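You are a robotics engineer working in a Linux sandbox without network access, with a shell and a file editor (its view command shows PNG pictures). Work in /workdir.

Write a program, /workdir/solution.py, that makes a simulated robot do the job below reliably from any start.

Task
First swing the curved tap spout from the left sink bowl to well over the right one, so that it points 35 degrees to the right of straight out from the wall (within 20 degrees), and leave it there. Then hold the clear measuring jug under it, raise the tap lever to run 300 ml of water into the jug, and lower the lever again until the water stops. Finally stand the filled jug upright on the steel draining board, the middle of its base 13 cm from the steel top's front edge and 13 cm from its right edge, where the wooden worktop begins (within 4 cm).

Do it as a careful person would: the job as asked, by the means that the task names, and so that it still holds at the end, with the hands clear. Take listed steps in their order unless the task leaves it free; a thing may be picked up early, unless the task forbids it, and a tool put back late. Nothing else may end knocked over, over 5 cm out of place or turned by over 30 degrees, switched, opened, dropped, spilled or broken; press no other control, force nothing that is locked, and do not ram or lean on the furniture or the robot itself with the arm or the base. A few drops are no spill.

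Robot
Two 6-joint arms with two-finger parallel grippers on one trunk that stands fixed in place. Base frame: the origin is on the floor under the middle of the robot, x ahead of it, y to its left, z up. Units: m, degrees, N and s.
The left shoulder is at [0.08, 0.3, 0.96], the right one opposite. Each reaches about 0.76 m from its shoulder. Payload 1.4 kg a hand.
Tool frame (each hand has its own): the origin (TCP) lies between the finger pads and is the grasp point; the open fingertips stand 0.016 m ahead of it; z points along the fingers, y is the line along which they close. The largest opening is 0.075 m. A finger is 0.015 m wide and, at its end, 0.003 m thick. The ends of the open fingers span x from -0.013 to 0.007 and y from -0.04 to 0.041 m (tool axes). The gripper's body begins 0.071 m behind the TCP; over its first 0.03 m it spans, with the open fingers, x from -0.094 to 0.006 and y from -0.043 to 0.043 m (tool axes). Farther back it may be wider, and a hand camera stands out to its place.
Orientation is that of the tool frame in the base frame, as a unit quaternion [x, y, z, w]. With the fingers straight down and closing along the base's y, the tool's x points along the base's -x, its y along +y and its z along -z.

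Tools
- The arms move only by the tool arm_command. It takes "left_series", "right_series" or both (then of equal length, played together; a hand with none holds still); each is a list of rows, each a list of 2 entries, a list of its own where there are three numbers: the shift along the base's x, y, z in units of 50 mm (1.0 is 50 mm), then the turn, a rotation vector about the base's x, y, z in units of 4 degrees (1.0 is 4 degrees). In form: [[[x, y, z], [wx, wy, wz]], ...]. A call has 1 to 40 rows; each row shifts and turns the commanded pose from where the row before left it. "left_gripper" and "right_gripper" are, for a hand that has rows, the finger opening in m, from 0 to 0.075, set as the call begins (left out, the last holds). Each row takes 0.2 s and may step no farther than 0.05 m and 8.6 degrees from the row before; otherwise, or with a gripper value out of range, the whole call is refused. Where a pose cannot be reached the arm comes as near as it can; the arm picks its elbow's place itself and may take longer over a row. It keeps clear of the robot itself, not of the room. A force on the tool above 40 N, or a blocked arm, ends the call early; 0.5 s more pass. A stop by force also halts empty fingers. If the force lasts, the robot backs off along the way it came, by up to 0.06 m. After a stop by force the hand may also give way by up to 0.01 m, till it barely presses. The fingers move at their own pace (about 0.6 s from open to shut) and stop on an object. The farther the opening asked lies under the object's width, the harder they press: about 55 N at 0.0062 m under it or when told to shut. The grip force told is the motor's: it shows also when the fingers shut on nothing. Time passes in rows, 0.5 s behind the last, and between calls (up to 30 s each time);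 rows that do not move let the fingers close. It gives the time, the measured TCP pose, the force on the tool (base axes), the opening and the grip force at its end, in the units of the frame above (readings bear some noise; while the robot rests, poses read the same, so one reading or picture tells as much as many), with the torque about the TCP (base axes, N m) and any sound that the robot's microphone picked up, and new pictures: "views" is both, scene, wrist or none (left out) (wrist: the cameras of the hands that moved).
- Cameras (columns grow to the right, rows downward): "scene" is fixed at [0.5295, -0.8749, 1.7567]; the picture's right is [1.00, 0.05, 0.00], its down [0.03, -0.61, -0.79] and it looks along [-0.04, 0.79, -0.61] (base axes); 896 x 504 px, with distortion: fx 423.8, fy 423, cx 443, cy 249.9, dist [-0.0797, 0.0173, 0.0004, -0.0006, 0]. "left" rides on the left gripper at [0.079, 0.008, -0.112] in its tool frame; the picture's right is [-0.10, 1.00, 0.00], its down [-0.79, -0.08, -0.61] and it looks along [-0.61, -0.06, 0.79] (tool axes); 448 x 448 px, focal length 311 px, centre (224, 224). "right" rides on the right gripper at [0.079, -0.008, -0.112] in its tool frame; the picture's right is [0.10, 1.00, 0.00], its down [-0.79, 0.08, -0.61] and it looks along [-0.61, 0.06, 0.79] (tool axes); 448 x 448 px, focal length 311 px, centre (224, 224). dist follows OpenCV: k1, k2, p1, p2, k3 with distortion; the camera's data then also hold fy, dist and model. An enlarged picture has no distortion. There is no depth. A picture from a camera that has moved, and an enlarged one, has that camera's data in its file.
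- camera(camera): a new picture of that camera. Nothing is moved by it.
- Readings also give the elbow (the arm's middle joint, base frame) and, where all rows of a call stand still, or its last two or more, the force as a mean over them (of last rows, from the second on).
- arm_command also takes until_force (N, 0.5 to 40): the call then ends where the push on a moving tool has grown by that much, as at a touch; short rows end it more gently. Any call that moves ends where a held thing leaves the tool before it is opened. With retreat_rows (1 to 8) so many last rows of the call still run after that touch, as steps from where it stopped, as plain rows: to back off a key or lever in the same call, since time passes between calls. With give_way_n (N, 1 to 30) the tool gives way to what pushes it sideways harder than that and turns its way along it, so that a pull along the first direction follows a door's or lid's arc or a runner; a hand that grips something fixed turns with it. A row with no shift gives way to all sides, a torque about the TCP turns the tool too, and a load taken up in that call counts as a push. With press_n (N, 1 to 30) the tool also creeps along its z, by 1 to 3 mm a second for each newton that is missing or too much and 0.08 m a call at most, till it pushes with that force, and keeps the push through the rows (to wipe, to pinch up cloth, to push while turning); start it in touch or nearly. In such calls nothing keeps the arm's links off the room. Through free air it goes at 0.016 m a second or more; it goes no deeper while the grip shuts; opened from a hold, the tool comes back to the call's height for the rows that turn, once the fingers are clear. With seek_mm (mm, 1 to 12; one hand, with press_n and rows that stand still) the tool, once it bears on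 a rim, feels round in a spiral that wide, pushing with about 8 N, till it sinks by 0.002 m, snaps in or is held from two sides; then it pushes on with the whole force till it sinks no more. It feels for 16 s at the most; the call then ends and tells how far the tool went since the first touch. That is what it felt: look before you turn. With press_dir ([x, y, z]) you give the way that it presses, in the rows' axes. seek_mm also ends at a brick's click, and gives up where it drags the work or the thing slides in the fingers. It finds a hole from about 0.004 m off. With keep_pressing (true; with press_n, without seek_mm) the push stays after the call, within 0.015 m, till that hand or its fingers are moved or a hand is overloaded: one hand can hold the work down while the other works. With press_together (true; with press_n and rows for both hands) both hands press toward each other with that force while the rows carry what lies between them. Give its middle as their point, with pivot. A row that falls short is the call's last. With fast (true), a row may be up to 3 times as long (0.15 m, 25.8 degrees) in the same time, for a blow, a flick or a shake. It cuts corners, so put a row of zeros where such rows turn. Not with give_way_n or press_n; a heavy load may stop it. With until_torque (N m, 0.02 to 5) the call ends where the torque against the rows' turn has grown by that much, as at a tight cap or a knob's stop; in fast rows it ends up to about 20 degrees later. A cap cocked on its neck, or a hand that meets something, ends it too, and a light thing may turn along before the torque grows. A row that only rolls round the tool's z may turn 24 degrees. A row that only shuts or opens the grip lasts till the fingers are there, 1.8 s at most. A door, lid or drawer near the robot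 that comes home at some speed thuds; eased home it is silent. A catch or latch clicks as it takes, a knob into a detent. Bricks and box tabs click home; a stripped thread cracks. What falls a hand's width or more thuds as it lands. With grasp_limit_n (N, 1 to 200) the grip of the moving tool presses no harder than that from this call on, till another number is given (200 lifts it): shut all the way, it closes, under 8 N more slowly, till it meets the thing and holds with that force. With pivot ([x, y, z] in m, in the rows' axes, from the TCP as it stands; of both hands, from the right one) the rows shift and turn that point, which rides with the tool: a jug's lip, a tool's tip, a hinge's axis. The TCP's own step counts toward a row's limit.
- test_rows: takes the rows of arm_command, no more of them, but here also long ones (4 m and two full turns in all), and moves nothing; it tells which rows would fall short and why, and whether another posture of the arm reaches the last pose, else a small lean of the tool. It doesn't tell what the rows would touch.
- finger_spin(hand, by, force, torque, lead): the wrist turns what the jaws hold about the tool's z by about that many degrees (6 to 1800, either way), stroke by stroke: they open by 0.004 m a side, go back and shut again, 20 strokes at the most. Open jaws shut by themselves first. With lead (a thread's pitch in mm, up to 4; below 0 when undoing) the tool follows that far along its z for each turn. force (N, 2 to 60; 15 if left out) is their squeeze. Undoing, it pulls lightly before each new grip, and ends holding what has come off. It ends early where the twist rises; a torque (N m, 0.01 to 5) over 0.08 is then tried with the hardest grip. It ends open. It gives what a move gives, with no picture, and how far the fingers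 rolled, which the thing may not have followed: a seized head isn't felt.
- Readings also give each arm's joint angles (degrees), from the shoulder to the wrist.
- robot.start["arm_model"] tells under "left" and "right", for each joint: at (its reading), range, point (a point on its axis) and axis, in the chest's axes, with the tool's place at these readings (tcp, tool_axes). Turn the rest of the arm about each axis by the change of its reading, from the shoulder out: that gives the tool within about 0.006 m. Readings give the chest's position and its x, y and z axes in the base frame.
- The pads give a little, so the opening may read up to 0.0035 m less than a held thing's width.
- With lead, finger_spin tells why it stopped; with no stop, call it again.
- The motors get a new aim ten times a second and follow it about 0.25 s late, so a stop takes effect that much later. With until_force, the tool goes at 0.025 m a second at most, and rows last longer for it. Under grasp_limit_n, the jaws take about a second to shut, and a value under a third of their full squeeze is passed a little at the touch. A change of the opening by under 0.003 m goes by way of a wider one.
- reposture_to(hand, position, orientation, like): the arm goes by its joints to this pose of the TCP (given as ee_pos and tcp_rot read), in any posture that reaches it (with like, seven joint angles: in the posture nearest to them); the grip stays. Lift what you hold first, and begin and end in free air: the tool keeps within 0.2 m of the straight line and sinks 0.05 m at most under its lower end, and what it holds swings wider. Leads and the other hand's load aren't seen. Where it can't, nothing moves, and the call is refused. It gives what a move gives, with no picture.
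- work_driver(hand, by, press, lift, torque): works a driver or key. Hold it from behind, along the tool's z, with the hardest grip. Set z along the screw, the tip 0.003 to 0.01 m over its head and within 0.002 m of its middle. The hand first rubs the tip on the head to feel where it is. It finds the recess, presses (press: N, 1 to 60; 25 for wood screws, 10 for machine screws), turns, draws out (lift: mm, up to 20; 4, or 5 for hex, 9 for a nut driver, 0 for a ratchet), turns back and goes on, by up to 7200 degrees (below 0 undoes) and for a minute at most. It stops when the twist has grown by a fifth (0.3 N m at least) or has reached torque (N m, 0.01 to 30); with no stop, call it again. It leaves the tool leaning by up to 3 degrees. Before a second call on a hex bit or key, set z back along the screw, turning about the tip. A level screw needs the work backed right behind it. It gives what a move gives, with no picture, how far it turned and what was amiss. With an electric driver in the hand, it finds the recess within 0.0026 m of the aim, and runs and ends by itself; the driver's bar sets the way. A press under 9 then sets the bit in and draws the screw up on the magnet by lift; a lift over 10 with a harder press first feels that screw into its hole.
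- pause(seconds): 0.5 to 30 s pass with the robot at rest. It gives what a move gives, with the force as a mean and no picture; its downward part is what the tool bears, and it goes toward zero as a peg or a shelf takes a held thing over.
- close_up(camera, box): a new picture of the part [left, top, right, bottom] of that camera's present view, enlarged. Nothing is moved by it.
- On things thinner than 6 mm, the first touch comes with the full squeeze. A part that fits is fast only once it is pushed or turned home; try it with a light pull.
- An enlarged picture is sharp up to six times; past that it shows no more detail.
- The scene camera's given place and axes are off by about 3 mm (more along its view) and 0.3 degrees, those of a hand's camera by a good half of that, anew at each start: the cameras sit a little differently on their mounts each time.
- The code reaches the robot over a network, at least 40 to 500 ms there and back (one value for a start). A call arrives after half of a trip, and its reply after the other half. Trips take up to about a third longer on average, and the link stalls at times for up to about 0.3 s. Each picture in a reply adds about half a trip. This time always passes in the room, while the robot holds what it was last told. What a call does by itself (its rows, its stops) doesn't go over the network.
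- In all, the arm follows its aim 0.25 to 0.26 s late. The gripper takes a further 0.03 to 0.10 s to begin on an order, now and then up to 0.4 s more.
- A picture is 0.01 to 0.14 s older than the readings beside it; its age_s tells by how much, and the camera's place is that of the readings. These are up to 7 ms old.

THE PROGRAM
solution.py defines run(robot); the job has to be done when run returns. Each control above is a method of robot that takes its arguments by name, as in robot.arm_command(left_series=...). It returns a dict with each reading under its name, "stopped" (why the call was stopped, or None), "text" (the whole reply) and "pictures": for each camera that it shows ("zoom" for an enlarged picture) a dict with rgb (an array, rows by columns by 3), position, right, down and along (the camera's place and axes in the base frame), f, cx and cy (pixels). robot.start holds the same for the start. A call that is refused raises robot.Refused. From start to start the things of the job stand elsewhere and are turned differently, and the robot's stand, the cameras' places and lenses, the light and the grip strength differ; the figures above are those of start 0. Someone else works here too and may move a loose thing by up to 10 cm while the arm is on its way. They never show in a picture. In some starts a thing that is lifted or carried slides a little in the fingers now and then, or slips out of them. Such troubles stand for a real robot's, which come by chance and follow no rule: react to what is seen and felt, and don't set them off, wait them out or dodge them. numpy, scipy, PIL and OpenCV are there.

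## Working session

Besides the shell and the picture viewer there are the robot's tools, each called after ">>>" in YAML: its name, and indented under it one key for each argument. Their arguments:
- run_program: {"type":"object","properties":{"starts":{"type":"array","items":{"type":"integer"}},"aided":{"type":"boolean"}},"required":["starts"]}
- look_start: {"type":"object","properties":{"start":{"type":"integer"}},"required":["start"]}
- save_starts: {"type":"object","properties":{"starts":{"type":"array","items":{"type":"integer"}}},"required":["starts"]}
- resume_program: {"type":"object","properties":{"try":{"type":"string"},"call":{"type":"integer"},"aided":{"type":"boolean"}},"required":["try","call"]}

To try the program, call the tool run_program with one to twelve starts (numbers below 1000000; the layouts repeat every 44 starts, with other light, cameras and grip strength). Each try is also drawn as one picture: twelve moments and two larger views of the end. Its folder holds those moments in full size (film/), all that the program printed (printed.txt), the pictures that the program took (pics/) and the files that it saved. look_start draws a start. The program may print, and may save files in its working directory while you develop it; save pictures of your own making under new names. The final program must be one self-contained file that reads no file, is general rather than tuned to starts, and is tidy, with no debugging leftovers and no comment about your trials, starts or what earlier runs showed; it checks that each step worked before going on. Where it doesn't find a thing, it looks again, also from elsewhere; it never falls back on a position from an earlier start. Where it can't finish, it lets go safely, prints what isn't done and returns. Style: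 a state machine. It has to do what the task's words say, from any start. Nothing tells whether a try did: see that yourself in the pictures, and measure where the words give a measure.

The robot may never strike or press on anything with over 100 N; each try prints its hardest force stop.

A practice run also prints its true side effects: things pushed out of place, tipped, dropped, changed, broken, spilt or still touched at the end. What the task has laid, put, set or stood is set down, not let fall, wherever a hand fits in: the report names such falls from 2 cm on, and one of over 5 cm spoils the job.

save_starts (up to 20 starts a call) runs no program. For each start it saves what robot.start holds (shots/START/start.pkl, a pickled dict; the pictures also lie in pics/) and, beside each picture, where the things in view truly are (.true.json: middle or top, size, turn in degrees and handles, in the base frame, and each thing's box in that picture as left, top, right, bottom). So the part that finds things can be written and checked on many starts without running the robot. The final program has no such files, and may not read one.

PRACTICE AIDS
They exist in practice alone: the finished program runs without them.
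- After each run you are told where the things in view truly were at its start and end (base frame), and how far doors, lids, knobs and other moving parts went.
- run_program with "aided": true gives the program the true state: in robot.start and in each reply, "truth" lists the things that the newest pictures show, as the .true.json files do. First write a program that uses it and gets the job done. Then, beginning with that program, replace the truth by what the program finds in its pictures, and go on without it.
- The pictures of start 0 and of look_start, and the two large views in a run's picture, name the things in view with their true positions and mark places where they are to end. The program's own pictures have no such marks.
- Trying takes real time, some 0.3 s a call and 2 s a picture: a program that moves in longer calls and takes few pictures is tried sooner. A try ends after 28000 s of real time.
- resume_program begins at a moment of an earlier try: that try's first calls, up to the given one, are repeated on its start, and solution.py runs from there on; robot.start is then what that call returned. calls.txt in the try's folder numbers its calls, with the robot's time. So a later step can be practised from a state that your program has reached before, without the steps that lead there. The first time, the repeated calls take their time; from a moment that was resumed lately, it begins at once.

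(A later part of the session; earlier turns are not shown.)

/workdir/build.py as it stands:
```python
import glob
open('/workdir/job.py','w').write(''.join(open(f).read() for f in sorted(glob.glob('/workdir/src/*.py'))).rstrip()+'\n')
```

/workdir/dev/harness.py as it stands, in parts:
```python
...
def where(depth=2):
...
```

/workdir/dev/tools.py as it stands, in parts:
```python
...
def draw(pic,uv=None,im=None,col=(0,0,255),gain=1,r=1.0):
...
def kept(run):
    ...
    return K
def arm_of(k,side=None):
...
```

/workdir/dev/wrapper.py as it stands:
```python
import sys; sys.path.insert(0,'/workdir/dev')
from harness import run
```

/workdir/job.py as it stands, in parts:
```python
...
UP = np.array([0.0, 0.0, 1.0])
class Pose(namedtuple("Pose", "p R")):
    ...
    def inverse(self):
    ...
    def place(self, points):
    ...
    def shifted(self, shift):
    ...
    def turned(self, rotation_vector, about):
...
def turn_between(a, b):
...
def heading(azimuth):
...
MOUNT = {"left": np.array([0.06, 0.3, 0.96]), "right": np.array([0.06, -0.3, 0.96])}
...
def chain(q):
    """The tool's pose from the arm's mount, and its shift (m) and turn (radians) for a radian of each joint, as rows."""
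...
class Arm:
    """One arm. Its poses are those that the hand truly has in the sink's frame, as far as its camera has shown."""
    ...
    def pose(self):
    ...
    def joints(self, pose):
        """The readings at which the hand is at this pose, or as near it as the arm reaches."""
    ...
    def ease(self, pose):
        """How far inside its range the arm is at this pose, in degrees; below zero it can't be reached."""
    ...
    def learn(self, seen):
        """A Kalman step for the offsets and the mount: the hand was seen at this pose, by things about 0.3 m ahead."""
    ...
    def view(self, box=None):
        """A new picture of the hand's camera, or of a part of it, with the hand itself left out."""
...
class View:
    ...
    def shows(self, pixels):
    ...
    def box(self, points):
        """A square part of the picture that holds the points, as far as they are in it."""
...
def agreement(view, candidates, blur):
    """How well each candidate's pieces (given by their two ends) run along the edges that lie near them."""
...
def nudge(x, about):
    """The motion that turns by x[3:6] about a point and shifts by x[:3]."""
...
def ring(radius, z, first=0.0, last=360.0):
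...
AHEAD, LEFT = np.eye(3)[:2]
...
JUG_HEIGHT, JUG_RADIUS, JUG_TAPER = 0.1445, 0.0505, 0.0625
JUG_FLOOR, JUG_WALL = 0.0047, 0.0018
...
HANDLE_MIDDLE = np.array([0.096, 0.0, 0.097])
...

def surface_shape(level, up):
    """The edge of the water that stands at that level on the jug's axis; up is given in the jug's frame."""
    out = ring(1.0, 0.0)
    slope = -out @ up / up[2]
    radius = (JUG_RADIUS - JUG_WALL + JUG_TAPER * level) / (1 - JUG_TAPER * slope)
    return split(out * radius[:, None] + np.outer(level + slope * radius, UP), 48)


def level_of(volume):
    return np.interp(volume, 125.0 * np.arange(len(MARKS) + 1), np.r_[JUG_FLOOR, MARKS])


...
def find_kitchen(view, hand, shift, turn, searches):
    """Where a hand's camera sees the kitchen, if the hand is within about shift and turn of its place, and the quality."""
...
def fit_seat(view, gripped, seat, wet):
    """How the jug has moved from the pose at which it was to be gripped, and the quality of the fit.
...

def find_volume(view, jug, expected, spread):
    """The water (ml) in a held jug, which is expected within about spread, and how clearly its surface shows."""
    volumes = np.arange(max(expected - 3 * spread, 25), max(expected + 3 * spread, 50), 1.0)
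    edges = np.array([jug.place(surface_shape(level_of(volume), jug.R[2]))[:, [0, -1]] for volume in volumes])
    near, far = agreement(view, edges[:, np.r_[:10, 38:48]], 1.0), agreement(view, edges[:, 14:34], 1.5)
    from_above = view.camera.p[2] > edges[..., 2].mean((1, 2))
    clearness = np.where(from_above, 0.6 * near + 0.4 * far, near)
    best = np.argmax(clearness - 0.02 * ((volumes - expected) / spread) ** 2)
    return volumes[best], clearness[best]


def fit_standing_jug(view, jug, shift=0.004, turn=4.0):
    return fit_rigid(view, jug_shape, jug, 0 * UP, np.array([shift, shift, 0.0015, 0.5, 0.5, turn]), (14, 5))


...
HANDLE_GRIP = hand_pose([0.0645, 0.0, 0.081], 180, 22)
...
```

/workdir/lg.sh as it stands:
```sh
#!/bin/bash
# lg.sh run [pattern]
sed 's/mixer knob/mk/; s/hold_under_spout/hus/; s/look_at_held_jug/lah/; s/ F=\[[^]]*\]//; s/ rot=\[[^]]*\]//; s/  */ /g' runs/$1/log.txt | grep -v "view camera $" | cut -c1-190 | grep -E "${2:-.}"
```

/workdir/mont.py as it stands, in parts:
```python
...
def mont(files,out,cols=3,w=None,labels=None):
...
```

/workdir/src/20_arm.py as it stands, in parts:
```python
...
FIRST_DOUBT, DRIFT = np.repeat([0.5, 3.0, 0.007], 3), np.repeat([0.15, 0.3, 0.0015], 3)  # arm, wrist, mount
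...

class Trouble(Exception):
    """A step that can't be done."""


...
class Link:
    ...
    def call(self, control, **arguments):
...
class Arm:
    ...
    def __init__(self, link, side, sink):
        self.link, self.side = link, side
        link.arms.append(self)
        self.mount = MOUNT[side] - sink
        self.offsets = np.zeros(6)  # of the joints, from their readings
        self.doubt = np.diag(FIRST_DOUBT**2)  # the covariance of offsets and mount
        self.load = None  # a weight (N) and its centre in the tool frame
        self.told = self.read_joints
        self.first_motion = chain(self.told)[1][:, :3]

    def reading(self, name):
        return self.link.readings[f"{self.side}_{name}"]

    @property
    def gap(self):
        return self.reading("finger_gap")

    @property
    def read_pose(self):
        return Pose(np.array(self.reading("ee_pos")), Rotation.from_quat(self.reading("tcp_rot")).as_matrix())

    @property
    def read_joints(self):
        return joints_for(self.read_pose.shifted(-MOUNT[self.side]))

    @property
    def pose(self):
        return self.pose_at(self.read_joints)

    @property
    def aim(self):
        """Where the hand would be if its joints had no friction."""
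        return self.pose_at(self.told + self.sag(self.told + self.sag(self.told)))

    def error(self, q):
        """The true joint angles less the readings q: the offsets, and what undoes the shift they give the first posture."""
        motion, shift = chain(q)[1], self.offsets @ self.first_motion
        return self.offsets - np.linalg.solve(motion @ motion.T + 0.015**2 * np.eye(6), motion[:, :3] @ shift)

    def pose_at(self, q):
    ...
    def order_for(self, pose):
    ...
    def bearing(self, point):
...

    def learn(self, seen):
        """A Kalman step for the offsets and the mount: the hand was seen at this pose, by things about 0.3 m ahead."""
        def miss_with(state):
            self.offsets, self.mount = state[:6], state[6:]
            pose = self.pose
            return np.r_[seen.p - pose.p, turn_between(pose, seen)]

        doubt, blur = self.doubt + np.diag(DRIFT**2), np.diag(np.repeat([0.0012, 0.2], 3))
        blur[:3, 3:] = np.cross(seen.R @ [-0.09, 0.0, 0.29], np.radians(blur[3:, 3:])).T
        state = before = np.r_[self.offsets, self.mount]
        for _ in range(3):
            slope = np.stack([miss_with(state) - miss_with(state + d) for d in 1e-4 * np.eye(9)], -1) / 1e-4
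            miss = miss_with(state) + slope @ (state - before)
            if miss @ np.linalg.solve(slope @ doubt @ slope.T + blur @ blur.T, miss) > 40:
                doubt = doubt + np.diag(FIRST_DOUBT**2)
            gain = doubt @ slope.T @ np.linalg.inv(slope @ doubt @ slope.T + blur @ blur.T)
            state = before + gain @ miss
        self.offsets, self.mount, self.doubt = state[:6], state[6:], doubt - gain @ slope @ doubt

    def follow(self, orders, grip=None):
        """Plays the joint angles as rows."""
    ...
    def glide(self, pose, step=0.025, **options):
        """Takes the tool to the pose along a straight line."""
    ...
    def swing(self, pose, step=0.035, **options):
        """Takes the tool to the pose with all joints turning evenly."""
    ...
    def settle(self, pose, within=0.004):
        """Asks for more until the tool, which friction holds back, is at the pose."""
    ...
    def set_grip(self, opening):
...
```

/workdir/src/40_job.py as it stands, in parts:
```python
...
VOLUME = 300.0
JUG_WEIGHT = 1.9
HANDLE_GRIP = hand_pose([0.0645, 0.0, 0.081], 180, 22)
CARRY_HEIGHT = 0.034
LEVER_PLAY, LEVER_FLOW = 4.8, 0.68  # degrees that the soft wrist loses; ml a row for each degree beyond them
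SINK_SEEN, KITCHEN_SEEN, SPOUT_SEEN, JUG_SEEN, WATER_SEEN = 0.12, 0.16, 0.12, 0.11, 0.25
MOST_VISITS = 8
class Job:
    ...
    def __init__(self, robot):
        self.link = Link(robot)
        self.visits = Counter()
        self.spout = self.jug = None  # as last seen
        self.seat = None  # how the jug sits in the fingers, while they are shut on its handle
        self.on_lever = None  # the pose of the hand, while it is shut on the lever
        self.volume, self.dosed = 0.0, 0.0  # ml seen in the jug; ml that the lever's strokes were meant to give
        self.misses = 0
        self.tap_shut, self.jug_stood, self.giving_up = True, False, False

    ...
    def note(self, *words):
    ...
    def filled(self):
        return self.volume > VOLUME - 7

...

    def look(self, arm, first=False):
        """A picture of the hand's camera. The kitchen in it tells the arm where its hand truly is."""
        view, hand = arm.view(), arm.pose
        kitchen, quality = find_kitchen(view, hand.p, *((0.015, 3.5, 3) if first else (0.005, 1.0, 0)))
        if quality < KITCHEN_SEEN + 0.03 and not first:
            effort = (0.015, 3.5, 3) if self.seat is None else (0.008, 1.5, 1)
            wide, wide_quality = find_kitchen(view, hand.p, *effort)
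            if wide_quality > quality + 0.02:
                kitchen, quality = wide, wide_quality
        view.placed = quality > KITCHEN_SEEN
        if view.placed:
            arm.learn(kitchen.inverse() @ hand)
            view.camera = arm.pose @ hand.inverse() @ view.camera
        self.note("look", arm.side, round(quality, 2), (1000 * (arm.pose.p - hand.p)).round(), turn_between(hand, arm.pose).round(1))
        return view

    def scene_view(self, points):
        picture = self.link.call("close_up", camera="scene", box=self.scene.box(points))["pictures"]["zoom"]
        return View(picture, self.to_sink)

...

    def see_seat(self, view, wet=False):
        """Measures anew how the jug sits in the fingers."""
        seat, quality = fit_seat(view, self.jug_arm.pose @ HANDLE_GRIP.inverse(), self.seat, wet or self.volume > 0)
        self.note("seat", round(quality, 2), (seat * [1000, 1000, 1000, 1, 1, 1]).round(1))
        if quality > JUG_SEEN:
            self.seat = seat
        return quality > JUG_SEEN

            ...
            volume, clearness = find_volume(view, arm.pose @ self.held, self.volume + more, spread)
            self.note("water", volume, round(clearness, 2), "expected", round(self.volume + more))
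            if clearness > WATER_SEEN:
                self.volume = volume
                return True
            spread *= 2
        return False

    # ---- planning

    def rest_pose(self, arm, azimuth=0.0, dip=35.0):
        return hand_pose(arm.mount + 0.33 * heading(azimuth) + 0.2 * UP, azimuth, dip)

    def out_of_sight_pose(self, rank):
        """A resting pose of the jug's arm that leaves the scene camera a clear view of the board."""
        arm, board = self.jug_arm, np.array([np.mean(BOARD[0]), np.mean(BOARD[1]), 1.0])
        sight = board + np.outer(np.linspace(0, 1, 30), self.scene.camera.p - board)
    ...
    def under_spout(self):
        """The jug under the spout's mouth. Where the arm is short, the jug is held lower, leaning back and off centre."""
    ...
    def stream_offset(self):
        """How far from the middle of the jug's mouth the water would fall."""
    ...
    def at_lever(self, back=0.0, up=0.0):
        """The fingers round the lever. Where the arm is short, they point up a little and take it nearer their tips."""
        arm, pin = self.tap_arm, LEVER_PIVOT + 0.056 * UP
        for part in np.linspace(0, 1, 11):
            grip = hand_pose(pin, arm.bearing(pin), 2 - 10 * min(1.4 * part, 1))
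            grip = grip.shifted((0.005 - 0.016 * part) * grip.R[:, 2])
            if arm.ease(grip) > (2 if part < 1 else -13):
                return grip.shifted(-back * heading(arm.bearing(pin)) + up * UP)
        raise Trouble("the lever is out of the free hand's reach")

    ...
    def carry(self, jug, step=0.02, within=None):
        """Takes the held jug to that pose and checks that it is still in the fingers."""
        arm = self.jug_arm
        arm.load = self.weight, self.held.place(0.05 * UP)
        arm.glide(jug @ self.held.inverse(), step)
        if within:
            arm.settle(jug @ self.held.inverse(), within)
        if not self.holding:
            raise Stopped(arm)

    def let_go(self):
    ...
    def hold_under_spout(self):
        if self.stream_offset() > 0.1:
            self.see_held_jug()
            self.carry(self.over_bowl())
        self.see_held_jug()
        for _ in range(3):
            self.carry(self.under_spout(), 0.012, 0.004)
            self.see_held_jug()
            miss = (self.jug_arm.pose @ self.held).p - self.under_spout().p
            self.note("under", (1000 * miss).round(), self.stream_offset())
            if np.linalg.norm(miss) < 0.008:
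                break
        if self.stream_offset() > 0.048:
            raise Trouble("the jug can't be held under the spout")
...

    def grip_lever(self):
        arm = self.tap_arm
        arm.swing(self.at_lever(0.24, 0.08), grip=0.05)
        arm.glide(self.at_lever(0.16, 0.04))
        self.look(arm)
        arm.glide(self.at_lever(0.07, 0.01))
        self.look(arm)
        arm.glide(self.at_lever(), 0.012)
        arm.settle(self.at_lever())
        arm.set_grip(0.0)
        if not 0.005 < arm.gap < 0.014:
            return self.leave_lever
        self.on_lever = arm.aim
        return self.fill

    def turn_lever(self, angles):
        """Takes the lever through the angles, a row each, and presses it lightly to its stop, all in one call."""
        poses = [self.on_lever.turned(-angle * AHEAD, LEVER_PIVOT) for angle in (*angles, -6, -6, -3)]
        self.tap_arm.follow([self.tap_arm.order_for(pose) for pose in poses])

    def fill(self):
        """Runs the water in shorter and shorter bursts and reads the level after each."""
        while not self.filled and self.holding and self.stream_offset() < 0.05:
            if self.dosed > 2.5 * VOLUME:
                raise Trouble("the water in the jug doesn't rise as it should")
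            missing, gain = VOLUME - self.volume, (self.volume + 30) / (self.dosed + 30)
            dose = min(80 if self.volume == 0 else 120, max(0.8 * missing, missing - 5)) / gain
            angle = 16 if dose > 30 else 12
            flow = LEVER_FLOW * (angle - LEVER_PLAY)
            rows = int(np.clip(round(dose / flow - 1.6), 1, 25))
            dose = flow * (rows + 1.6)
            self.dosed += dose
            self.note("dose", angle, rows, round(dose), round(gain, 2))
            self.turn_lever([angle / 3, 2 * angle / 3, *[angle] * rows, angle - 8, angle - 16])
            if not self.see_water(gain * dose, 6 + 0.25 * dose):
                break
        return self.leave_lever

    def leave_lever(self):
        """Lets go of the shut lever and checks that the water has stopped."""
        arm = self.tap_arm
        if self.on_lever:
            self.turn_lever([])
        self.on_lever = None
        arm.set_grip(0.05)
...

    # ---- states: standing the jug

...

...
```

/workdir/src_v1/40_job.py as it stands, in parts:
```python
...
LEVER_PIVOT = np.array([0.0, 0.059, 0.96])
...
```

```bash
cd /workdir && cat > t35.py <<'E'
import sys; sys.path.insert(0,'dev')
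from tools import *
import job
R=pickle.load(open('dev/k28.pkl','rb'))
class F:
    arms=[]
    def set(s,side,q):
        P=chain(q)[0].shifted(MOUNT[side]); s.readings={side+'_ee_pos':P.p,side+'_tcp_rot':Rotation.from_matrix(P.R).as_quat()}
E_=[]
rng=np.random.default_rng(0)
for run,side,q0,m,obs in R:
    f=F(); f.set(side,q0); a=Arm(f,side,MOUNT[side]-m+rng.normal(size=3)*[.007,.007,.002]); row=[]
    for n,o in enumerate(obs):
        if o['ql']<0.17: continue
        f.set(side,o['q']); pre=np.linalg.norm(a.pose.p-o['S'].p)*1000; a.learn(o['S']); post=np.linalg.norm(a.pose.p-o['S'].p)*1000
        if row: E_.append((pre,post))
        row.append(round(pre))
    print(run,side,row,a.offsets.round(1),((a.mount-m)*1000).round())
print(np.percentile(E_,[50,90,100],axis=0).round(1))
t=time.time(); P=a.pose
for i in range(100): a.ease(P)
print((time.time()-t)*10,'ms'); t=time.time()
for i in range(100): a.joints(P)
print((time.time()-t)*10,'ms')
E
python3 t35.py | sed 's/  */ /g'
```

```text
016_start1 left [32, 1, 1, 1, 2, 3] [ 0.1 0. -0.1 -7.9 -0.8 -3.9] [-1. -1. -1.]
016_start1 right [6, 2, 1, 2, 3, 1, 2, 7, 4] [ 0. 0.1 -0.3 0.6 0.4 -1.2] [-1. -2. -1.]
016_start7 left [12, 5, 2, 4, 3, 5, 3] [ 0.4 -0.2 -0. 2. -1.2 -2. ] [-5. -2. 2.]
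016_start7 right [12, 5, 3, 2, 2, 2, 2, 6, 7, 5, 2, 5, 6] [-1. 0.3 -0.1 2.1 2.7 -1.5] [ 2. 8. -1.]
016_start10 left [17, 4, 2, 2, 3, 2, 1] [-0.1 0.4 0. 0.2 0.3 1.8] [-0. 1. 2.]
016_start10 right [7, 2, 6, 1, 4, 3, 3, 3, 1, 3, 6, 2, 3, 11, 11] [ 0.4 -0.1 0. 0.5 0.1 -4.5] [ 1. -7. -7.]
016_start15 left [6, 4, 1, 1, 3, 2, 2] [ 0.6 0.1 -0.3 0. -3.1 -2.4] [-3. -2. -1.]
016_start15 right [14, 1, 4, 2, 2, 3, 4, 10, 2, 5, 10, 6] [ 0.7 -0.3 -0.5 -3.8 -2.2 -1.4] [ -2. -12. -1.]
015_start1 left [44, 31, 7, 3, 1, 3, 4] [ 0.2 -0.8 -0. -7.9 -1. -4.7] [-0. -3. -4.]
015_start1 right [13, 4, 5, 1, 4] [-0.1 0.3 -0.3 0.1 0.5 -1.2] [-2. -3. -1.]
015_start3 left [10, 6, 3, 2, 4, 5, 4] [-0.2 -0.2 0.4 0. 0.9 0.7] [-4. 1. 2.]
015_start3 right [13, 4, 2, 2, 3] [-0. 0.1 0. -4.3 -0.8 1.3] [-6. -9. 1.]
015_start7 left [8, 6, 1, 5, 3, 2, 3] [ 0.4 -0.2 0.1 1.3 -0.8 -2.2] [-5. -1. 0.]
015_start7 right [10, 6, 6, 2, 3] [-0.4 0.2 0.2 1.8 1.3 -1.8] [-1. 6. -0.]
015_start8 left [12, 7, 4, 2, 5, 3, 2] [ 0.3 -0.3 0.3 1. -0.8 1.4] [-2. -3. -1.]
015_start8 right [13, 5, 4, 4, 3] [ 0. 0.2 0.1 3.8 -0.5 1.1] [-2. 10. -1.]
015_start11 left [17, 3, 2, 4, 4, 2, 4] [-0.1 -0.2 -0. 1.8 0.7 0.7] [-5. 0. 2.]
015_start11 right [9, 2, 4, 2, 3] [-0. 0.1 0.2 1.8 0.1 -3.2] [-2. 3. 1.]
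015_start15 left [18, 7, 3, 6, 3, 5, 5] [ 1. -0.3 0.2 -0.5 -3.6 -3. ] [-1. -2. 2.]
015_start15 right [13, 4, 2, 3, 4] [-0.2 -0.3 -0.1 -3.8 -1.2 -1.7] [-11. -6. -3.]
015_start22 left [13, 2, 2, 4, 4, 2, 2] [-0.4 -0.3 0.1 3.2 2.3 -2.8] [-1. -0. 0.]
015_start22 right [7, 7, 5, 3, 2] [-0.3 0.5 -0.1 2. 0.1 0.9] [-2. 5. 4.]
015_start28 left [10, 3, 2, 2, 3, 2, 3] [ 0.5 -0.1 -0.2 -0.2 -1.6 -1.8] [-7. -2. -0.]
015_start28 right [25, 3, 5, 2, 3] [ 0.4 -0.2 0.2 -3.4 -2.1 -0.1] [-10. -11. 2.]
[[ 3.1 1.1]
 [ 6.2 2.1]
 [31.1 3.6]]
1.1571645736694336 ms
5.977959632873535 ms
```

```bash
cd /workdir && python3 - <<'E'
s=open('src/20_arm.py').read()
s=s.replace("        self.first_motion = chain(self.told)[1][:, :3]\n","")
s=s.replace("self.first_motion","HOME_MOTION")
s=s.replace("the shift they give the first posture","the shift they give the home posture")
s=s.replace('''class Trouble(''','''HOME_MOTION = chain(np.array([0.0, 5.0, 87.0, 88.0, 0.0, 0.0]))[1][:, :3]  # the tool's shifts, straight ahead with the fingers down


class Trouble(''')
open('src/20_arm.py','w').write(s)
E
python3 build.py; python3 t35.py | sed 's/  */ /g' | grep -v left
```

```text
016_start1 right [6, 2, 1, 2, 3, 1, 2, 7, 3] [-0. 0. -0.3 0.7 0.5 -1.2] [-2. -2. -1.]
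016_start7 right [12, 5, 3, 2, 3, 2, 2, 6, 7, 5, 2, 6, 6] [-1.1 0.2 -0. 2. 2.7 -1.5] [-1. 4. 0.]
016_start10 right [7, 2, 6, 1, 4, 3, 3, 3, 1, 3, 6, 2, 3, 12, 7] [ 0.5 -0.6 0.2 1.3 -0. -4. ] [-2. -6. -3.]
016_start15 right [14, 1, 4, 2, 2, 3, 4, 9, 2, 6, 9, 7] [ 0.7 -0.1 -0.6 -4. -2. -1.5] [ 2. -3. -3.]
015_start1 right [13, 4, 5, 1, 4] [-0.1 0.3 -0.3 0. 0.5 -1.2] [-2. -2. -0.]
015_start3 right [13, 4, 2, 2, 3] [ 0. 0.2 0. -4.3 -0.8 1.4] [-1. 1. 0.]
015_start7 right [10, 6, 6, 2, 4] [-0.5 0.2 0.3 1.7 1.4 -1.8] [-4. 2. 1.]
015_start8 right [13, 4, 3, 3, 3] [-0.2 0.1 0.2 3.9 -0.2 1.1] [-5. 1. -0.]
015_start11 right [9, 1, 4, 2, 3] [-0.2 0.1 0.3 1.8 0.3 -3.2] [-4. -1. 1.]
015_start15 right [13, 4, 2, 3, 3] [-0.2 -0.1 0.1 -4.1 -1.2 -1.7] [-5. 2. -3.]
015_start22 right [7, 7, 4, 3, 2] [-0.4 0.5 -0.1 2. 0.2 0.9] [-3. 1. 4.]
015_start28 right [25, 3, 5, 1, 3] [ 0.3 -0. 0.2 -3.6 -2. -0.1] [-5. -3. 1.]
[[ 3. 1.1]
 [ 6. 2.1]
 [31.3 5.5]]
0.7192444801330566 ms
5.105218887329102 ms
```

```bash
cd /workdir && ./lg.sh 017_start15 | sed -n '/#44 /,/#85 /p' | cut -c1-150
```

```text
#44 t=117.5 hus/carry/glide r at=[-0.239 -0.188 1.019] err=[ -4 -7 -15] gap=0.0182 
#45 hus/see_held_jug/look/view camera TRUE jug [-0.187 -0.145] yaw -139.0 tilt 3 foot 0.924 spout 34.6 lever 0.0 mk 0.0
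 > look right 0.21 [-3. -2. -4.] [-1.3 0.4 0.1]
 > seat 0.21 [-5.4 0.1 -4.8 -0.1 1.8 0.4]
#46 t=122.2 hus/carry/glide r at=[-0.197 -0.152 0.953] err=[ -8 -5 -17] gap=0.0182 
#47 t=123.5 hus/carry/settle r at=[-0.192 -0.149 0.952] err=[ -8 -4 -15] gap=0.0182 
#48 hus/see_held_jug/look/view camera TRUE jug [-0.141 -0.104] yaw -139.0 tilt 4 foot 0.865 spout 34.6 lever 0.0 mk 0.0
 > look right 0.2 [-1. 1. -2.] [-0.1 -0.3 0.3]
 > seat 0.25 [-4.8 0.3 -4.1 0. 1.6 0.1]
 > under [-1. 1. 2.] 0.031198286688854316
#49 t=126.3 grip_lever/swing l at=[-0.237 0.034 1.093] err=[-4 0 -3] gap=0.05 
#50 t=128.4 grip_lever/glide l at=[-0.158 0.041 1.053] err=[-4 -1 -3] gap=0.05 
#51 grip_lever/look/view camera TRUE jug [-0.14 -0.104] yaw -139.0 tilt 4 foot 0.864 spout 34.6 lever 0.0 mk 0.0
 > look left 0.33 [ 1. 2. -1.] [-0.1 -0.1 0.3]
#52 t=131.2 grip_lever/glide l at=[-0.068 0.052 1.031] err=[-3 1 5] gap=0.05 
#53 grip_lever/look/view camera TRUE jug [-0.14 -0.104] yaw -139.0 tilt 4 foot 0.864 spout 34.6 lever 0.0 mk 0.0
 > look left 0.29 [ 1. 2. -0.] [ 0.1 0.1 -0.1]
#54 t=136.2 grip_lever/glide l at=[0.003 0.059 1.024] err=[-2 0 8] gap=0.05 
#55 t=137.3 grip_lever/settle l at=[0.006 0.059 1.016] err=[-1 0 8] gap=0.05 
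#56 t=138.9 grip_lever/set_grip l at=[0.006 0.06 1.017] err=[-1 1 9] gap=0.0085 
 > dose 16 9 81 1.0
#57 t=142.8 fill/turn_lever l at=[0.007 0.059 1.017] err=[0 3 9] gap=0.0086 
#58 fill/see_water pause 
#59 fill/see_water/look/view camera TRUE jug [-0.14 -0.105] yaw -140.0 tilt 4 foot 0.863 spout 34.6 lever -0.0 mk -0.8
 > look right 0.17 [0. 0. 0.] [0. 0. 0.]
 > seat 0.25 [-3.5 0.5 -3.6 0.2 1.6 0.2]
#60 fill/see_water/view close_up TRUE jug [-0.14 -0.105] yaw -140.0 tilt 4 foot 0.862 spout 34.6 lever -0.0 mk -0.8
 > seat 0.25 [-4.6 0.4 -3. 0.1 1.1 -0. ]
 > water 75.0 0.47 expected 81
 > dose 16 15 126 0.95
#61 t=153.6 fill/turn_lever l at=[0.007 0.059 1.017] err=[0 3 9] gap=0.0085 
#62 fill/see_water pause 
#63 fill/see_water/look/view camera TRUE jug [-0.142 -0.108] yaw -140.0 tilt 2 foot 0.855 spout 34.6 lever -0.0 mk -0.9
 > look right 0.18 [-1. -2. -0.] [-0.4 0.2 0. ]
 > seat 0.27 [-4. 0.4 -3.5 0.2 1. 0.2]
#64 fill/see_water/view close_up TRUE jug [-0.142 -0.108] yaw -140.0 tilt 2 foot 0.854 spout 34.6 lever -0.0 mk -0.9
 > seat 0.25 [-4.4 0.4 -3.5 0.1 1. 0. ]
 > water 199.06462510186978 0.46 expected 195
 > dose 16 11 96 0.97
#65 t=163.5 fill/turn_lever l at=[0.007 0.059 1.017] err=[1 3 9] gap=0.0085 
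#66 fill/see_water pause 
#67 fill/see_water/look/view camera TRUE jug [-0.147 -0.112] yaw -140.0 tilt 1 foot 0.829 spout 34.6 lever -0.0 mk -1.4
 > look right 0.22 [ 4. -8. 2.] [-2.5 -1.1 0.7]
 > seat 0.25 [-4.4 0.6 -4. -0. 1.2 -0. ]
#68 fill/see_water/view close_up TRUE jug [-0.147 -0.112] yaw -140.0 tilt 1 foot 0.829 spout 34.6 lever -0.0 mk -1.4
 > seat 0.25 [-4.4 0.6 -2.7 0.2 1. 0. ]
 > water 307.7812849007508 0.16 expected 292
#69 fill/see_water pause 
#70 fill/see_water/look/view camera TRUE jug [-0.147 -0.112] yaw -140.0 tilt 1 foot 0.828 spout 34.6 lever -0.0 mk -1.4
 > look right 0.21 [-0. -0. 1.] [-0.1 0.1 0. ]
 > seat 0.24 [-4.9 0.4 -3.2 0. 1.2 0.2]
#71 fill/see_water/view close_up TRUE jug [-0.147 -0.112] yaw -140.0 tilt 1 foot 0.828 spout 34.6 lever -0.0 mk -1.4
 > seat 0.24 [-4.8 0.3 -2.6 0.1 1.1 0.2]
 > water 306.8100849007508 0.17 expected 292
#72 t=172.7 leave_lever/turn_lever l at=[0.007 0.059 1.017] err=[0 3 9] gap=0.0085 
#73 t=174.2 leave_lever/set_grip l at=[0.007 0.058 1.012] err=[0 2 4] gap=0.05 
#74 t=179.1 leave_lever/glide l at=[-0.063 0.051 1.017] err=[ 2 -1 -9] gap=0.05 
#75 t=182.5 leave_lever/glide l at=[-0.23 0.033 1.098] err=[ 3 -1 2] gap=0.05 
#76 leave_lever/see_water pause 
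#77 leave_lever/see_water/look/view camera TRUE jug [-0.147 -0.113] yaw -140.0 tilt 2 foot 0.825 spout 34.6 lever -0.0 mk -1.0
 > look right 0.2 [-2. 0. 1.] [-0.1 0.3 -0.4]
 > seat 0.23 [-5.1 0.5 -3.1 0.2 1. 0.2]
#78 leave_lever/see_water/view close_up TRUE jug [-0.147 -0.113] yaw -140.0 tilt 2 foot 0.825 spout 34.6 lever -0.0 mk -1.0
 > seat 0.23 [-4.5 0.5 -2.5 0.1 0.8 0.1]
 > water 215.06462510186978 0.01 expected 199
#79 leave_lever/see_water pause 
#80 leave_lever/see_water/look/view camera TRUE jug [-0.147 -0.113] yaw -140.0 tilt 2 foot 0.825 spout 34.6 lever -0.0 mk -1.0
 > look right 0.19 [-7. -1. 1.] [-0.1 0.3 0.6]
 > seat 0.23 [-4.5 0.5 -2.5 0.1 0.8 0.1]
#81 leave_lever/see_water/view close_up TRUE jug [-0.147 -0.113] yaw -140.0 tilt 2 foot 0.824 spout 34.6 lever -0.0 mk -1.0
 > seat 0.22 [-5. 0.4 -2.4 0.1 0.7 -0.1]
 > water 214.06462510186978 0.02 expected 199
#82 hus/see_held_jug/look/view camera TRUE jug [-0.147 -0.113] yaw -140.0 tilt 2 foot 0.824 spout 34.6 lever -0.0 mk -1.0
 > look right 0.19 [-2. -3. 0.] [-0. 0.1 0.4]
 > seat 0.23 [-4.8 0.3 -3.5 0.2 1.1 0.1]
#83 t=193.5 hus/carry/glide r at=[-0.202 -0.16 0.926] err=[-14 -14 -66] gap=0.0184 
#84 t=195.1 hus/carry/settle r at=[-0.19 -0.149 0.944] err=[ -8 -10 -70] gap=0.0184 
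#85 hus/see_held_jug/look/view camera TRUE jug [-0.133 -0.098] yaw -141.0 tilt 8 foot 0.845 spout 34.6 lever -0.0 mk -1.0
```

```bash
cd /workdir && cat > t36.py <<'E'
import sys; sys.path.insert(0,'dev')
from tools import *
ims=[]
for run in '017_start15','017_start4','017_start6':
    K=[k for k in kept(run) if k['zoom'] and 'see_water' in k['tag']]
    print(run,[k['n'] for k in K])
    for k in (K[:2]+K[-1:] if run!='017_start15' else [K[i] for i in (0,1,2,3,4,-1)]):
        ims.append(draw(k['pic'],gain=1.5))
mont(ims,'v/a.png',4,448)
E
python3 t36.py
```

```text
017_start15 [60, 64, 68, 71, 78, 81, 100, 103, 110, 113]
017_start4 [61, 65, 69, 73, 80]
017_start6 [49, 53, 57, 64, 81, 88]
```

View /workdir/v/a.png

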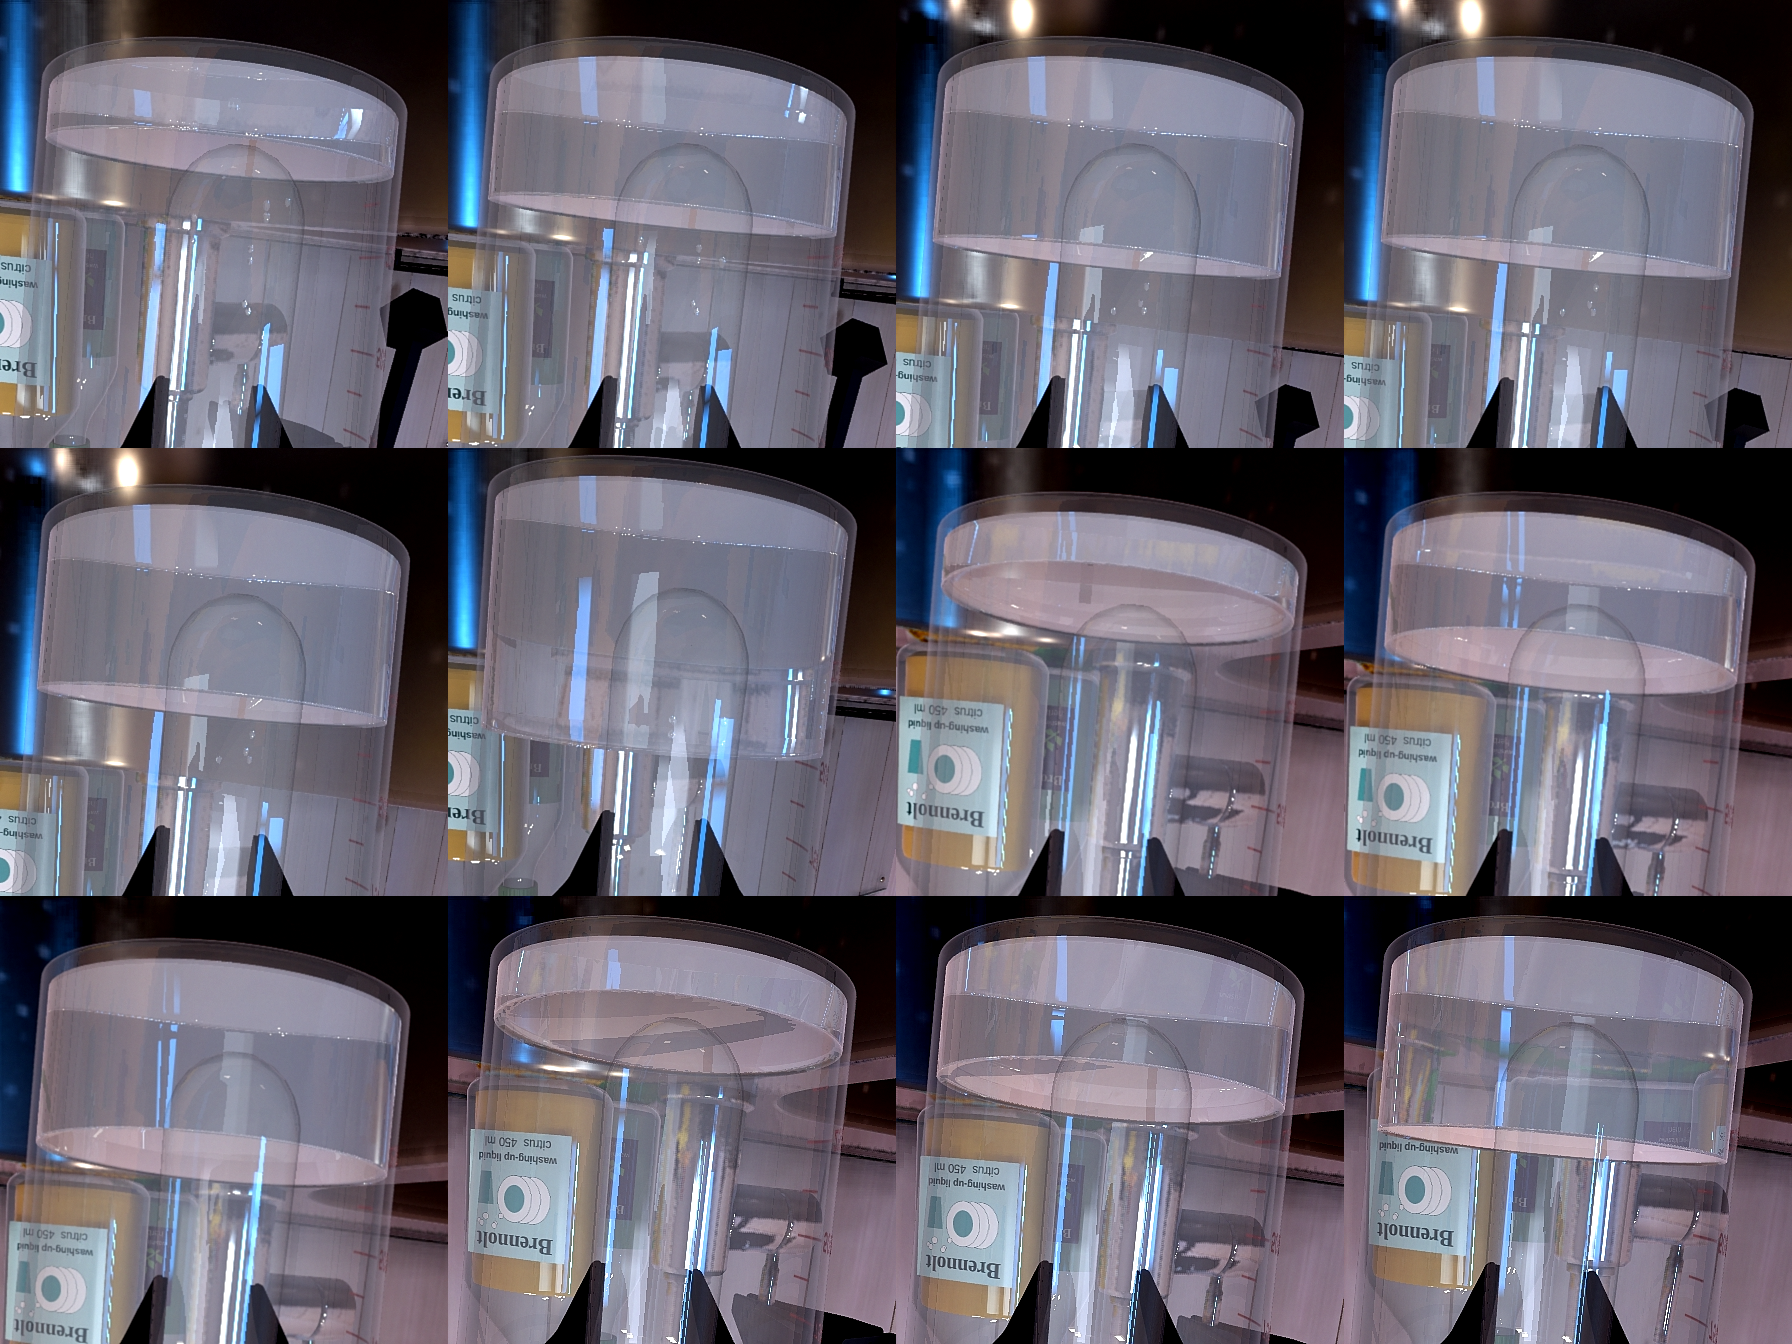

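```bash
cd /workdir && python3 - <<'E'
s=open('src/30_vision.py').read()
a=s.index('def surface_shape('); b=s.index('def level_of(')
s=s[:a]+'''def water_edges(levels, ups):
    """The edges, as pairs of points, of water at those levels on the jug's axis; ups are given in the jug's frame."""
    out, levels = ring(1.0, 0.0)[::2], levels[:, None]
    slope = -ups @ out.T / ups[:, 2:]
    radius = (JUG_RADIUS - JUG_WALL + JUG_TAPER * levels) / (1 - JUG_TAPER * slope)
    edge = out * radius[..., None] + (levels + slope * radius)[..., None] * UP
    return np.stack([edge[:, :-1], edge[:, 1:]], 2)


'''+s[b:]
a=s.index('def find_volume('); b=s.index('def fit_standing_jug(')
s=s[:a]+'''def find_volume(view, jug, least, most):
    """The water (ml) in a held jug, which is thought to lie between least and most, and how clearly its surface shows."""
    best, blur = np.array([(least + most) / 2, 0.0, 0.0]), 2.5  # the volume and the surface's two slopes
    for volumes, slopes in (np.arange(least, most, 4.0) - best[0], np.linspace(-0.05, 0.05, 7)), (np.arange(-6, 7), np.linspace(-0.016, 0.016, 9)):
        trials = best + np.stack(np.meshgrid(volumes, slopes, slopes), -1).reshape(-1, 3)
        edges = jug.place(water_edges(level_of(trials[:, 0]), jug.R[2] + trials[:, [1, 2, 0]] * [1, 1, 0]))
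        near, far = agreement(view, edges[:, np.r_[:8, 28:36]], blur), agreement(view, edges[:, 10:26], 1.3 * blur)
        from_above = view.camera.p[2] > edges[..., 2].mean((1, 2))
        clearness = np.where(from_above, 0.5 * (near + far), near)
        pick = np.argmax(clearness - 15 * (trials[:, 1:] ** 2).sum(1))
        best, blur = trials[pick], 1.0
    return best[0], clearness[pick]


'''+s[b:]
open('src/30_vision.py','w').write(s)
E
python3 build.py; cat > t37.py <<'E'
import sys; sys.path.insert(0,'dev')
from tools import *
import job
def one(run):
    K=kept(run); out=[]; ims=[]
    for k,k2 in zip(K,K[1:]+K[-1:]):
        if k['cam']!='right' or k['seat'] is None: continue
        if k['zoom'] and 'see_water' in k['tag']:
            a=arm_of(k); v=a.view(); seat,q=fit_seat(v,a.pose@HANDLE_GRIP.inverse(),k['seat'],True); J=a.pose@HANDLE_GRIP.inverse()@nudge(seat,HANDLE_MIDDLE)
            t=time.time(); vol,c=find_volume(v,J,30,480); t=time.time()-t
            o=[find_volume(v,J,lo,hi) for lo,hi in ((30,vol-30),(vol+30,vol+150)) if hi>lo]
            out.append(f"{run} {k['n']} q{q:.2f} vol {vol:.0f} c {c:.2f} (old {k2['volume']:.0f}) others {np.round(o,2).tolist()} {t:.1f}s")
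    return '\n'.join(out)
with Pool(2) as p: print(*p.map(one,sys.argv[1:]),sep='\n')
E
python3 t37.py 017_start15 017_start4 017_start6
```

```text
017_start15 60 q0.25 vol 75 c 0.56 (old 75) others [[24.0, 0.1], [198.0, 0.45]] 0.6s
017_start15 64 q0.25 vol 197 c 0.57 (old 199) others [[136.0, 0.14], [274.0, 0.41]] 0.6s
017_start15 68 q0.25 vol 292 c 0.56 (old 199) others [[264.0, 0.21], [444.0, 0.33]] 0.5s
017_start15 71 q0.24 vol 290 c 0.57 (old 199) others [[264.0, 0.24], [442.0, 0.22]] 0.5s
017_start15 78 q0.23 vol 290 c 0.59 (old 199) others [[24.0, 0.23], [314.0, 0.14]] 0.5s
017_start15 81 q0.22 vol 290 c 0.59 (old 199) others [[24.0, 0.23], [314.0, 0.14]] 0.5s
017_start15 100 q0.23 vol 447 c 0.29 (old 199) others [[420.0, 0.21], [585.0, -0.03]] 0.4s
017_start15 103 q0.24 vol 438 c 0.34 (old 199) others [[62.0, 0.08], [462.0, 0.24]] 0.4s
017_start15 110 q0.22 vol 445 c 0.36 (old 199) others [[420.0, 0.27], [533.0, -0.06]] 0.4s
017_start15 113 q0.23 vol 438 c 0.32 (old 199) others [[72.0, 0.09], [462.0, 0.26]] 0.4s
017_start4 61 q0.20 vol 77 c 0.60 (old 81) others [[24.0, 0.3], [180.0, 0.22]] 0.5s
017_start4 65 q0.21 vol 193 c 0.57 (old 195) others [[34.0, 0.29], [251.0, 0.19]] 0.6s
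017_start4 69 q0.22 vol 289 c 0.56 (old 291) others [[24.0, 0.25], [313.0, 0.3]] 0.5s
017_start4 73 q0.22 vol 301 c 0.59 (old 302) others [[25.0, 0.25], [364.0, 0.25]] 0.5s
017_start4 80 q0.23 vol 299 c 0.57 (old 301) others [[27.0, 0.22], [365.0, 0.21]] 0.5s
017_start6 49 q0.25 vol 81 c 0.56 (old 84) others [[56.0, 0.33], [130.0, 0.19]] 0.6s
017_start6 53 q0.26 vol 192 c 0.58 (old 194) others [[28.0, 0.31], [216.0, 0.27]] 0.6s
017_start6 57 q0.25 vol 294 c 0.60 (old 294) others [[26.0, 0.18], [319.0, 0.34]] 0.6s
017_start6 64 q0.26 vol 291 c 0.61 (old 293) others [[24.0, 0.19], [364.0, 0.26]] 0.5s
017_start6 81 q0.23 vol 303 c 0.59 (old 304) others [[107.0, 0.16], [332.0, 0.29]] 0.5s
017_start6 88 q0.23 vol 308 c 0.61 (old 309) others [[24.0, 0.26], [332.0, 0.38]] 0.4s
```

```bash
cd /workdir && python3 - <<'E'
s=open('src/40_job.py').read()
def rep(a,b,new):
    global s
    i=s.index(a); j=s.index(b,i); s=s[:i]+new+s[j:]
s=s.replace("0.12, 0.16, 0.12, 0.11, 0.25","0.12, 0.16, 0.12, 0.11, 0.42")
s=s.replace('''        self.volume, self.dosed = 0.0, 0.0  # ml seen in the jug; ml that the lever's strokes were meant to give
''','''        self.volume = 0.0  # ml, as last seen in the jug
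        self.dosed, self.unseen = 0.0, 0.0  # ml that the lever's strokes were meant to give: in all, and since then
''')
s=s.replace('''    @property
    def holding(self):''','''    @property
    def gain(self):
        """How much water has run for each ml dosed."""
        return (self.volume + 30) / (self.dosed - self.unseen + 30)

    @property
    def likely_volume(self):
        return self.volume + self.gain * self.unseen

    @property
    def weight(self):
        return JUG_WEIGHT + 0.00981 * self.likely_volume

    @property
    def holding(self):''')
s=s.replace('''    @property
    def weight(self):
        return JUG_WEIGHT + 0.00981 * self.volume

''','')
s=s.replace("        return self.volume > VOLUME - 7","        return self.likely_volume > VOLUME - 7")
rep("    def look(self","    def scene_view",'''    def look(self, arm, first=False):
        """A picture of the hand's camera. The kitchen in it tells the arm where its hand truly is."""
        view, hand, clear = arm.view(), arm.pose, not (arm is self.jug_arm and self.holding)
        kitchen, quality = find_kitchen(view, hand.p, *((0.015, 3.5, 3) if first else (0.005, 0.8, 0)))
        if quality < KITCHEN_SEEN + 0.05 and clear and not first:
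            wide, wide_quality = find_kitchen(view, hand.p, 0.015, 3.5, 3)
            if wide_quality > quality + 0.03:
                kitchen, quality = wide, wide_quality
        view.placed = quality > KITCHEN_SEEN
        if view.placed:
            arm.learn(kitchen.inverse() @ hand, clear)
            view.camera = arm.pose @ hand.inverse() @ view.camera
        self.note("look", arm.side, round(quality, 2), (1000 * (arm.pose.p - hand.p)).round(), turn_between(hand, arm.pose).round(1), *([arm.offsets[3:].round(1)] if first else []))
        return view

''')
rep("    def see_seat(self","    # ---- planning",'''    def see_seat(self, view):
        """Measures anew how the jug sits in the fingers."""
        seat, quality = fit_seat(view, self.jug_arm.pose @ HANDLE_GRIP.inverse(), self.seat, self.dosed > 0)
        self.note("seat", round(quality, 2), (seat * [1000, 1000, 1000, 1, 1, 1]).round(1))
        if quality > JUG_SEEN:
            self.seat = seat
        return quality > JUG_SEEN

    def see_held_jug(self):
        return self.see_seat(self.look(self.jug_arm))

    def see_water(self):
        """Measures the water in the held jug, once it has come to rest. Tells whether it was seen."""
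        arm = self.jug_arm
        for margin in 40, 150:
            self.link.call("pause", seconds=1.5)
            whole = arm.view()
            self.see_seat(whole)
            view = arm.view(whole.box((arm.pose @ self.held).place(np.r_[ring(0.06, -0.004), ring(0.06, 0.07)])))
            self.see_seat(view)
            volume, clearness = find_volume(view, arm.pose @ self.held, max(self.volume - margin, 30), self.volume + 1.5 * self.unseen + margin)
            self.note("water", volume, round(clearness, 2), "expected", round(self.likely_volume))
            if clearness > WATER_SEEN:
                self.volume, self.unseen = volume, 0.0
                return True
        return False

''')
rep("    def grip_lever(self","    # ---- states: standing",'''    def grip_lever(self):
        arm = self.tap_arm
        arm.swing(self.at_lever(0.24, 0.08), grip=0.05)
        for back, up in (0.16, 0.04), (0.07, 0.01), (0.0, 0.0):
            arm.glide(self.at_lever(back, up), 0.025 if back else 0.012)
            self.look(arm)
        arm.settle(self.at_lever())
        arm.set_grip(0.0)
        if not 0.005 < arm.gap < 0.014:
            return self.leave_lever
        self.on_lever = arm.aim
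        return self.fill

    def turn_lever(self, angles):
        """Takes the lever through the angles, a row each, and presses it lightly to its stop, all in one call."""
        poses = [self.on_lever.turned(-angle * AHEAD, LEVER_PIVOT) for angle in (*angles, -6, -6, -3)]
        self.tap_arm.follow([self.tap_arm.order_for(pose) for pose in poses])

    def fill(self):
        """Runs the water in a burst that falls a little short of what is missing, and reads the level."""
        if self.dosed > 2.5 * VOLUME:
            raise Trouble("the water in the jug doesn't rise as it should")
        missing = VOLUME - self.likely_volume
        dose = min(120, max(0.8 * missing, missing - 5)) / self.gain
        angle = 22 if dose > 90 else 16 if dose > 30 else 12
        flow = LEVER_FLOW * (angle - LEVER_PLAY)
        rows = int(np.clip(round(dose / flow - 2), 1, 25))
        self.dosed += flow * (rows + 2)
        self.unseen += flow * (rows + 2)
        self.note("dose", angle, rows, round(flow * (rows + 2)), round(self.gain, 2))
        self.turn_lever([angle / 3, 2 * angle / 3, *[angle] * rows, *np.linspace(angle, -6, 5)[1:-1]])
        if not self.holding:
            return self.leave_lever
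        self.carry(self.under_spout(), 0.006, 0.012)
        self.see_water()
        return self.leave_lever if self.filled or self.stream_offset() > STREAM_ROOM else self.fill

    def leave_lever(self):
        """Lets go of the shut lever and checks that the water has stopped."""
        arm = self.tap_arm
        if self.on_lever:
            self.turn_lever([])
        self.on_lever = None
        arm.set_grip(0.05)
        arm.glide(self.at_lever(0.07, 0.01), 0.012)
        arm.glide(self.at_lever(0.24, 0.08))
        if not self.holding:
            return self.let_go
        before, measured = self.volume, self.unseen == 0
        if self.dosed and self.see_water() and measured:
            self.tap_shut = self.volume < before + 12
        if not self.tap_shut:
            return self.grip_lever
        return self.leave_spout if self.filled or self.giving_up else self.hold_under_spout

''')
s=s.replace("if self.stream_offset() > 0.048:","if self.stream_offset() > STREAM_ROOM:")
s=s.replace("CARRY_HEIGHT = 0.034\n","CARRY_HEIGHT = 0.034\nSTREAM_ROOM = 0.048\n")
s=s.replace('''        if self.on_lever:
            return self.leave_lever
        return self.leave_spout if self.holding else None''','''        if not self.holding:
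            return None
        return self.leave_lever if self.tap_arm.pose.p[0] > -0.15 else self.leave_spout''')
s=s.replace('''            grip = grip.shifted((0.005 - 0.016 * part) * grip.R[:, 2])
            if arm.ease(grip) > (2 if part < 1 else -13):
                return grip.shifted(-back * heading(arm.bearing(pin)) + up * UP)
        raise Trouble("the lever is out of the free hand's reach")''','''            grip = grip.shifted((0.005 - 0.013 * part) * grip.R[:, 2])
            if arm.ease(grip) > 1:
                break
        if np.linalg.norm(arm.pose_at(arm.joints(grip)).p - grip.p) > 0.012:
            raise Trouble("the lever is out of the free hand's reach")
        return grip.shifted(-back * heading(arm.bearing(pin)) + up * UP)''')
open('src/40_job.py','w').write(s)
s=open('src/20_arm.py').read()
s=s.replace('''    def learn(self, seen):
        """A Kalman step for the offsets and the mount: the hand was seen at this pose, by things about 0.3 m ahead."""''','''    def learn(self, seen, clearly):
        """A Kalman step for the offsets and the mount: the hand was seen at this pose, by things about 0.3 m ahead."""''')
s=s.replace("np.diag(np.repeat([0.0012, 0.2], 3))","np.diag(np.repeat([0.0012, 0.2], 3) * (1 if clearly else 2))")
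s=s.replace('''                doubt = doubt + np.diag(FIRST_DOUBT**2)
''','''                doubt = doubt + np.diag(FIRST_DOUBT**2) if clearly else doubt / 4
''')
open('src/20_arm.py','w').write(s)
E
python3 build.py; cp dev/wrapper.py solution.py
```

```text
(no output)
```

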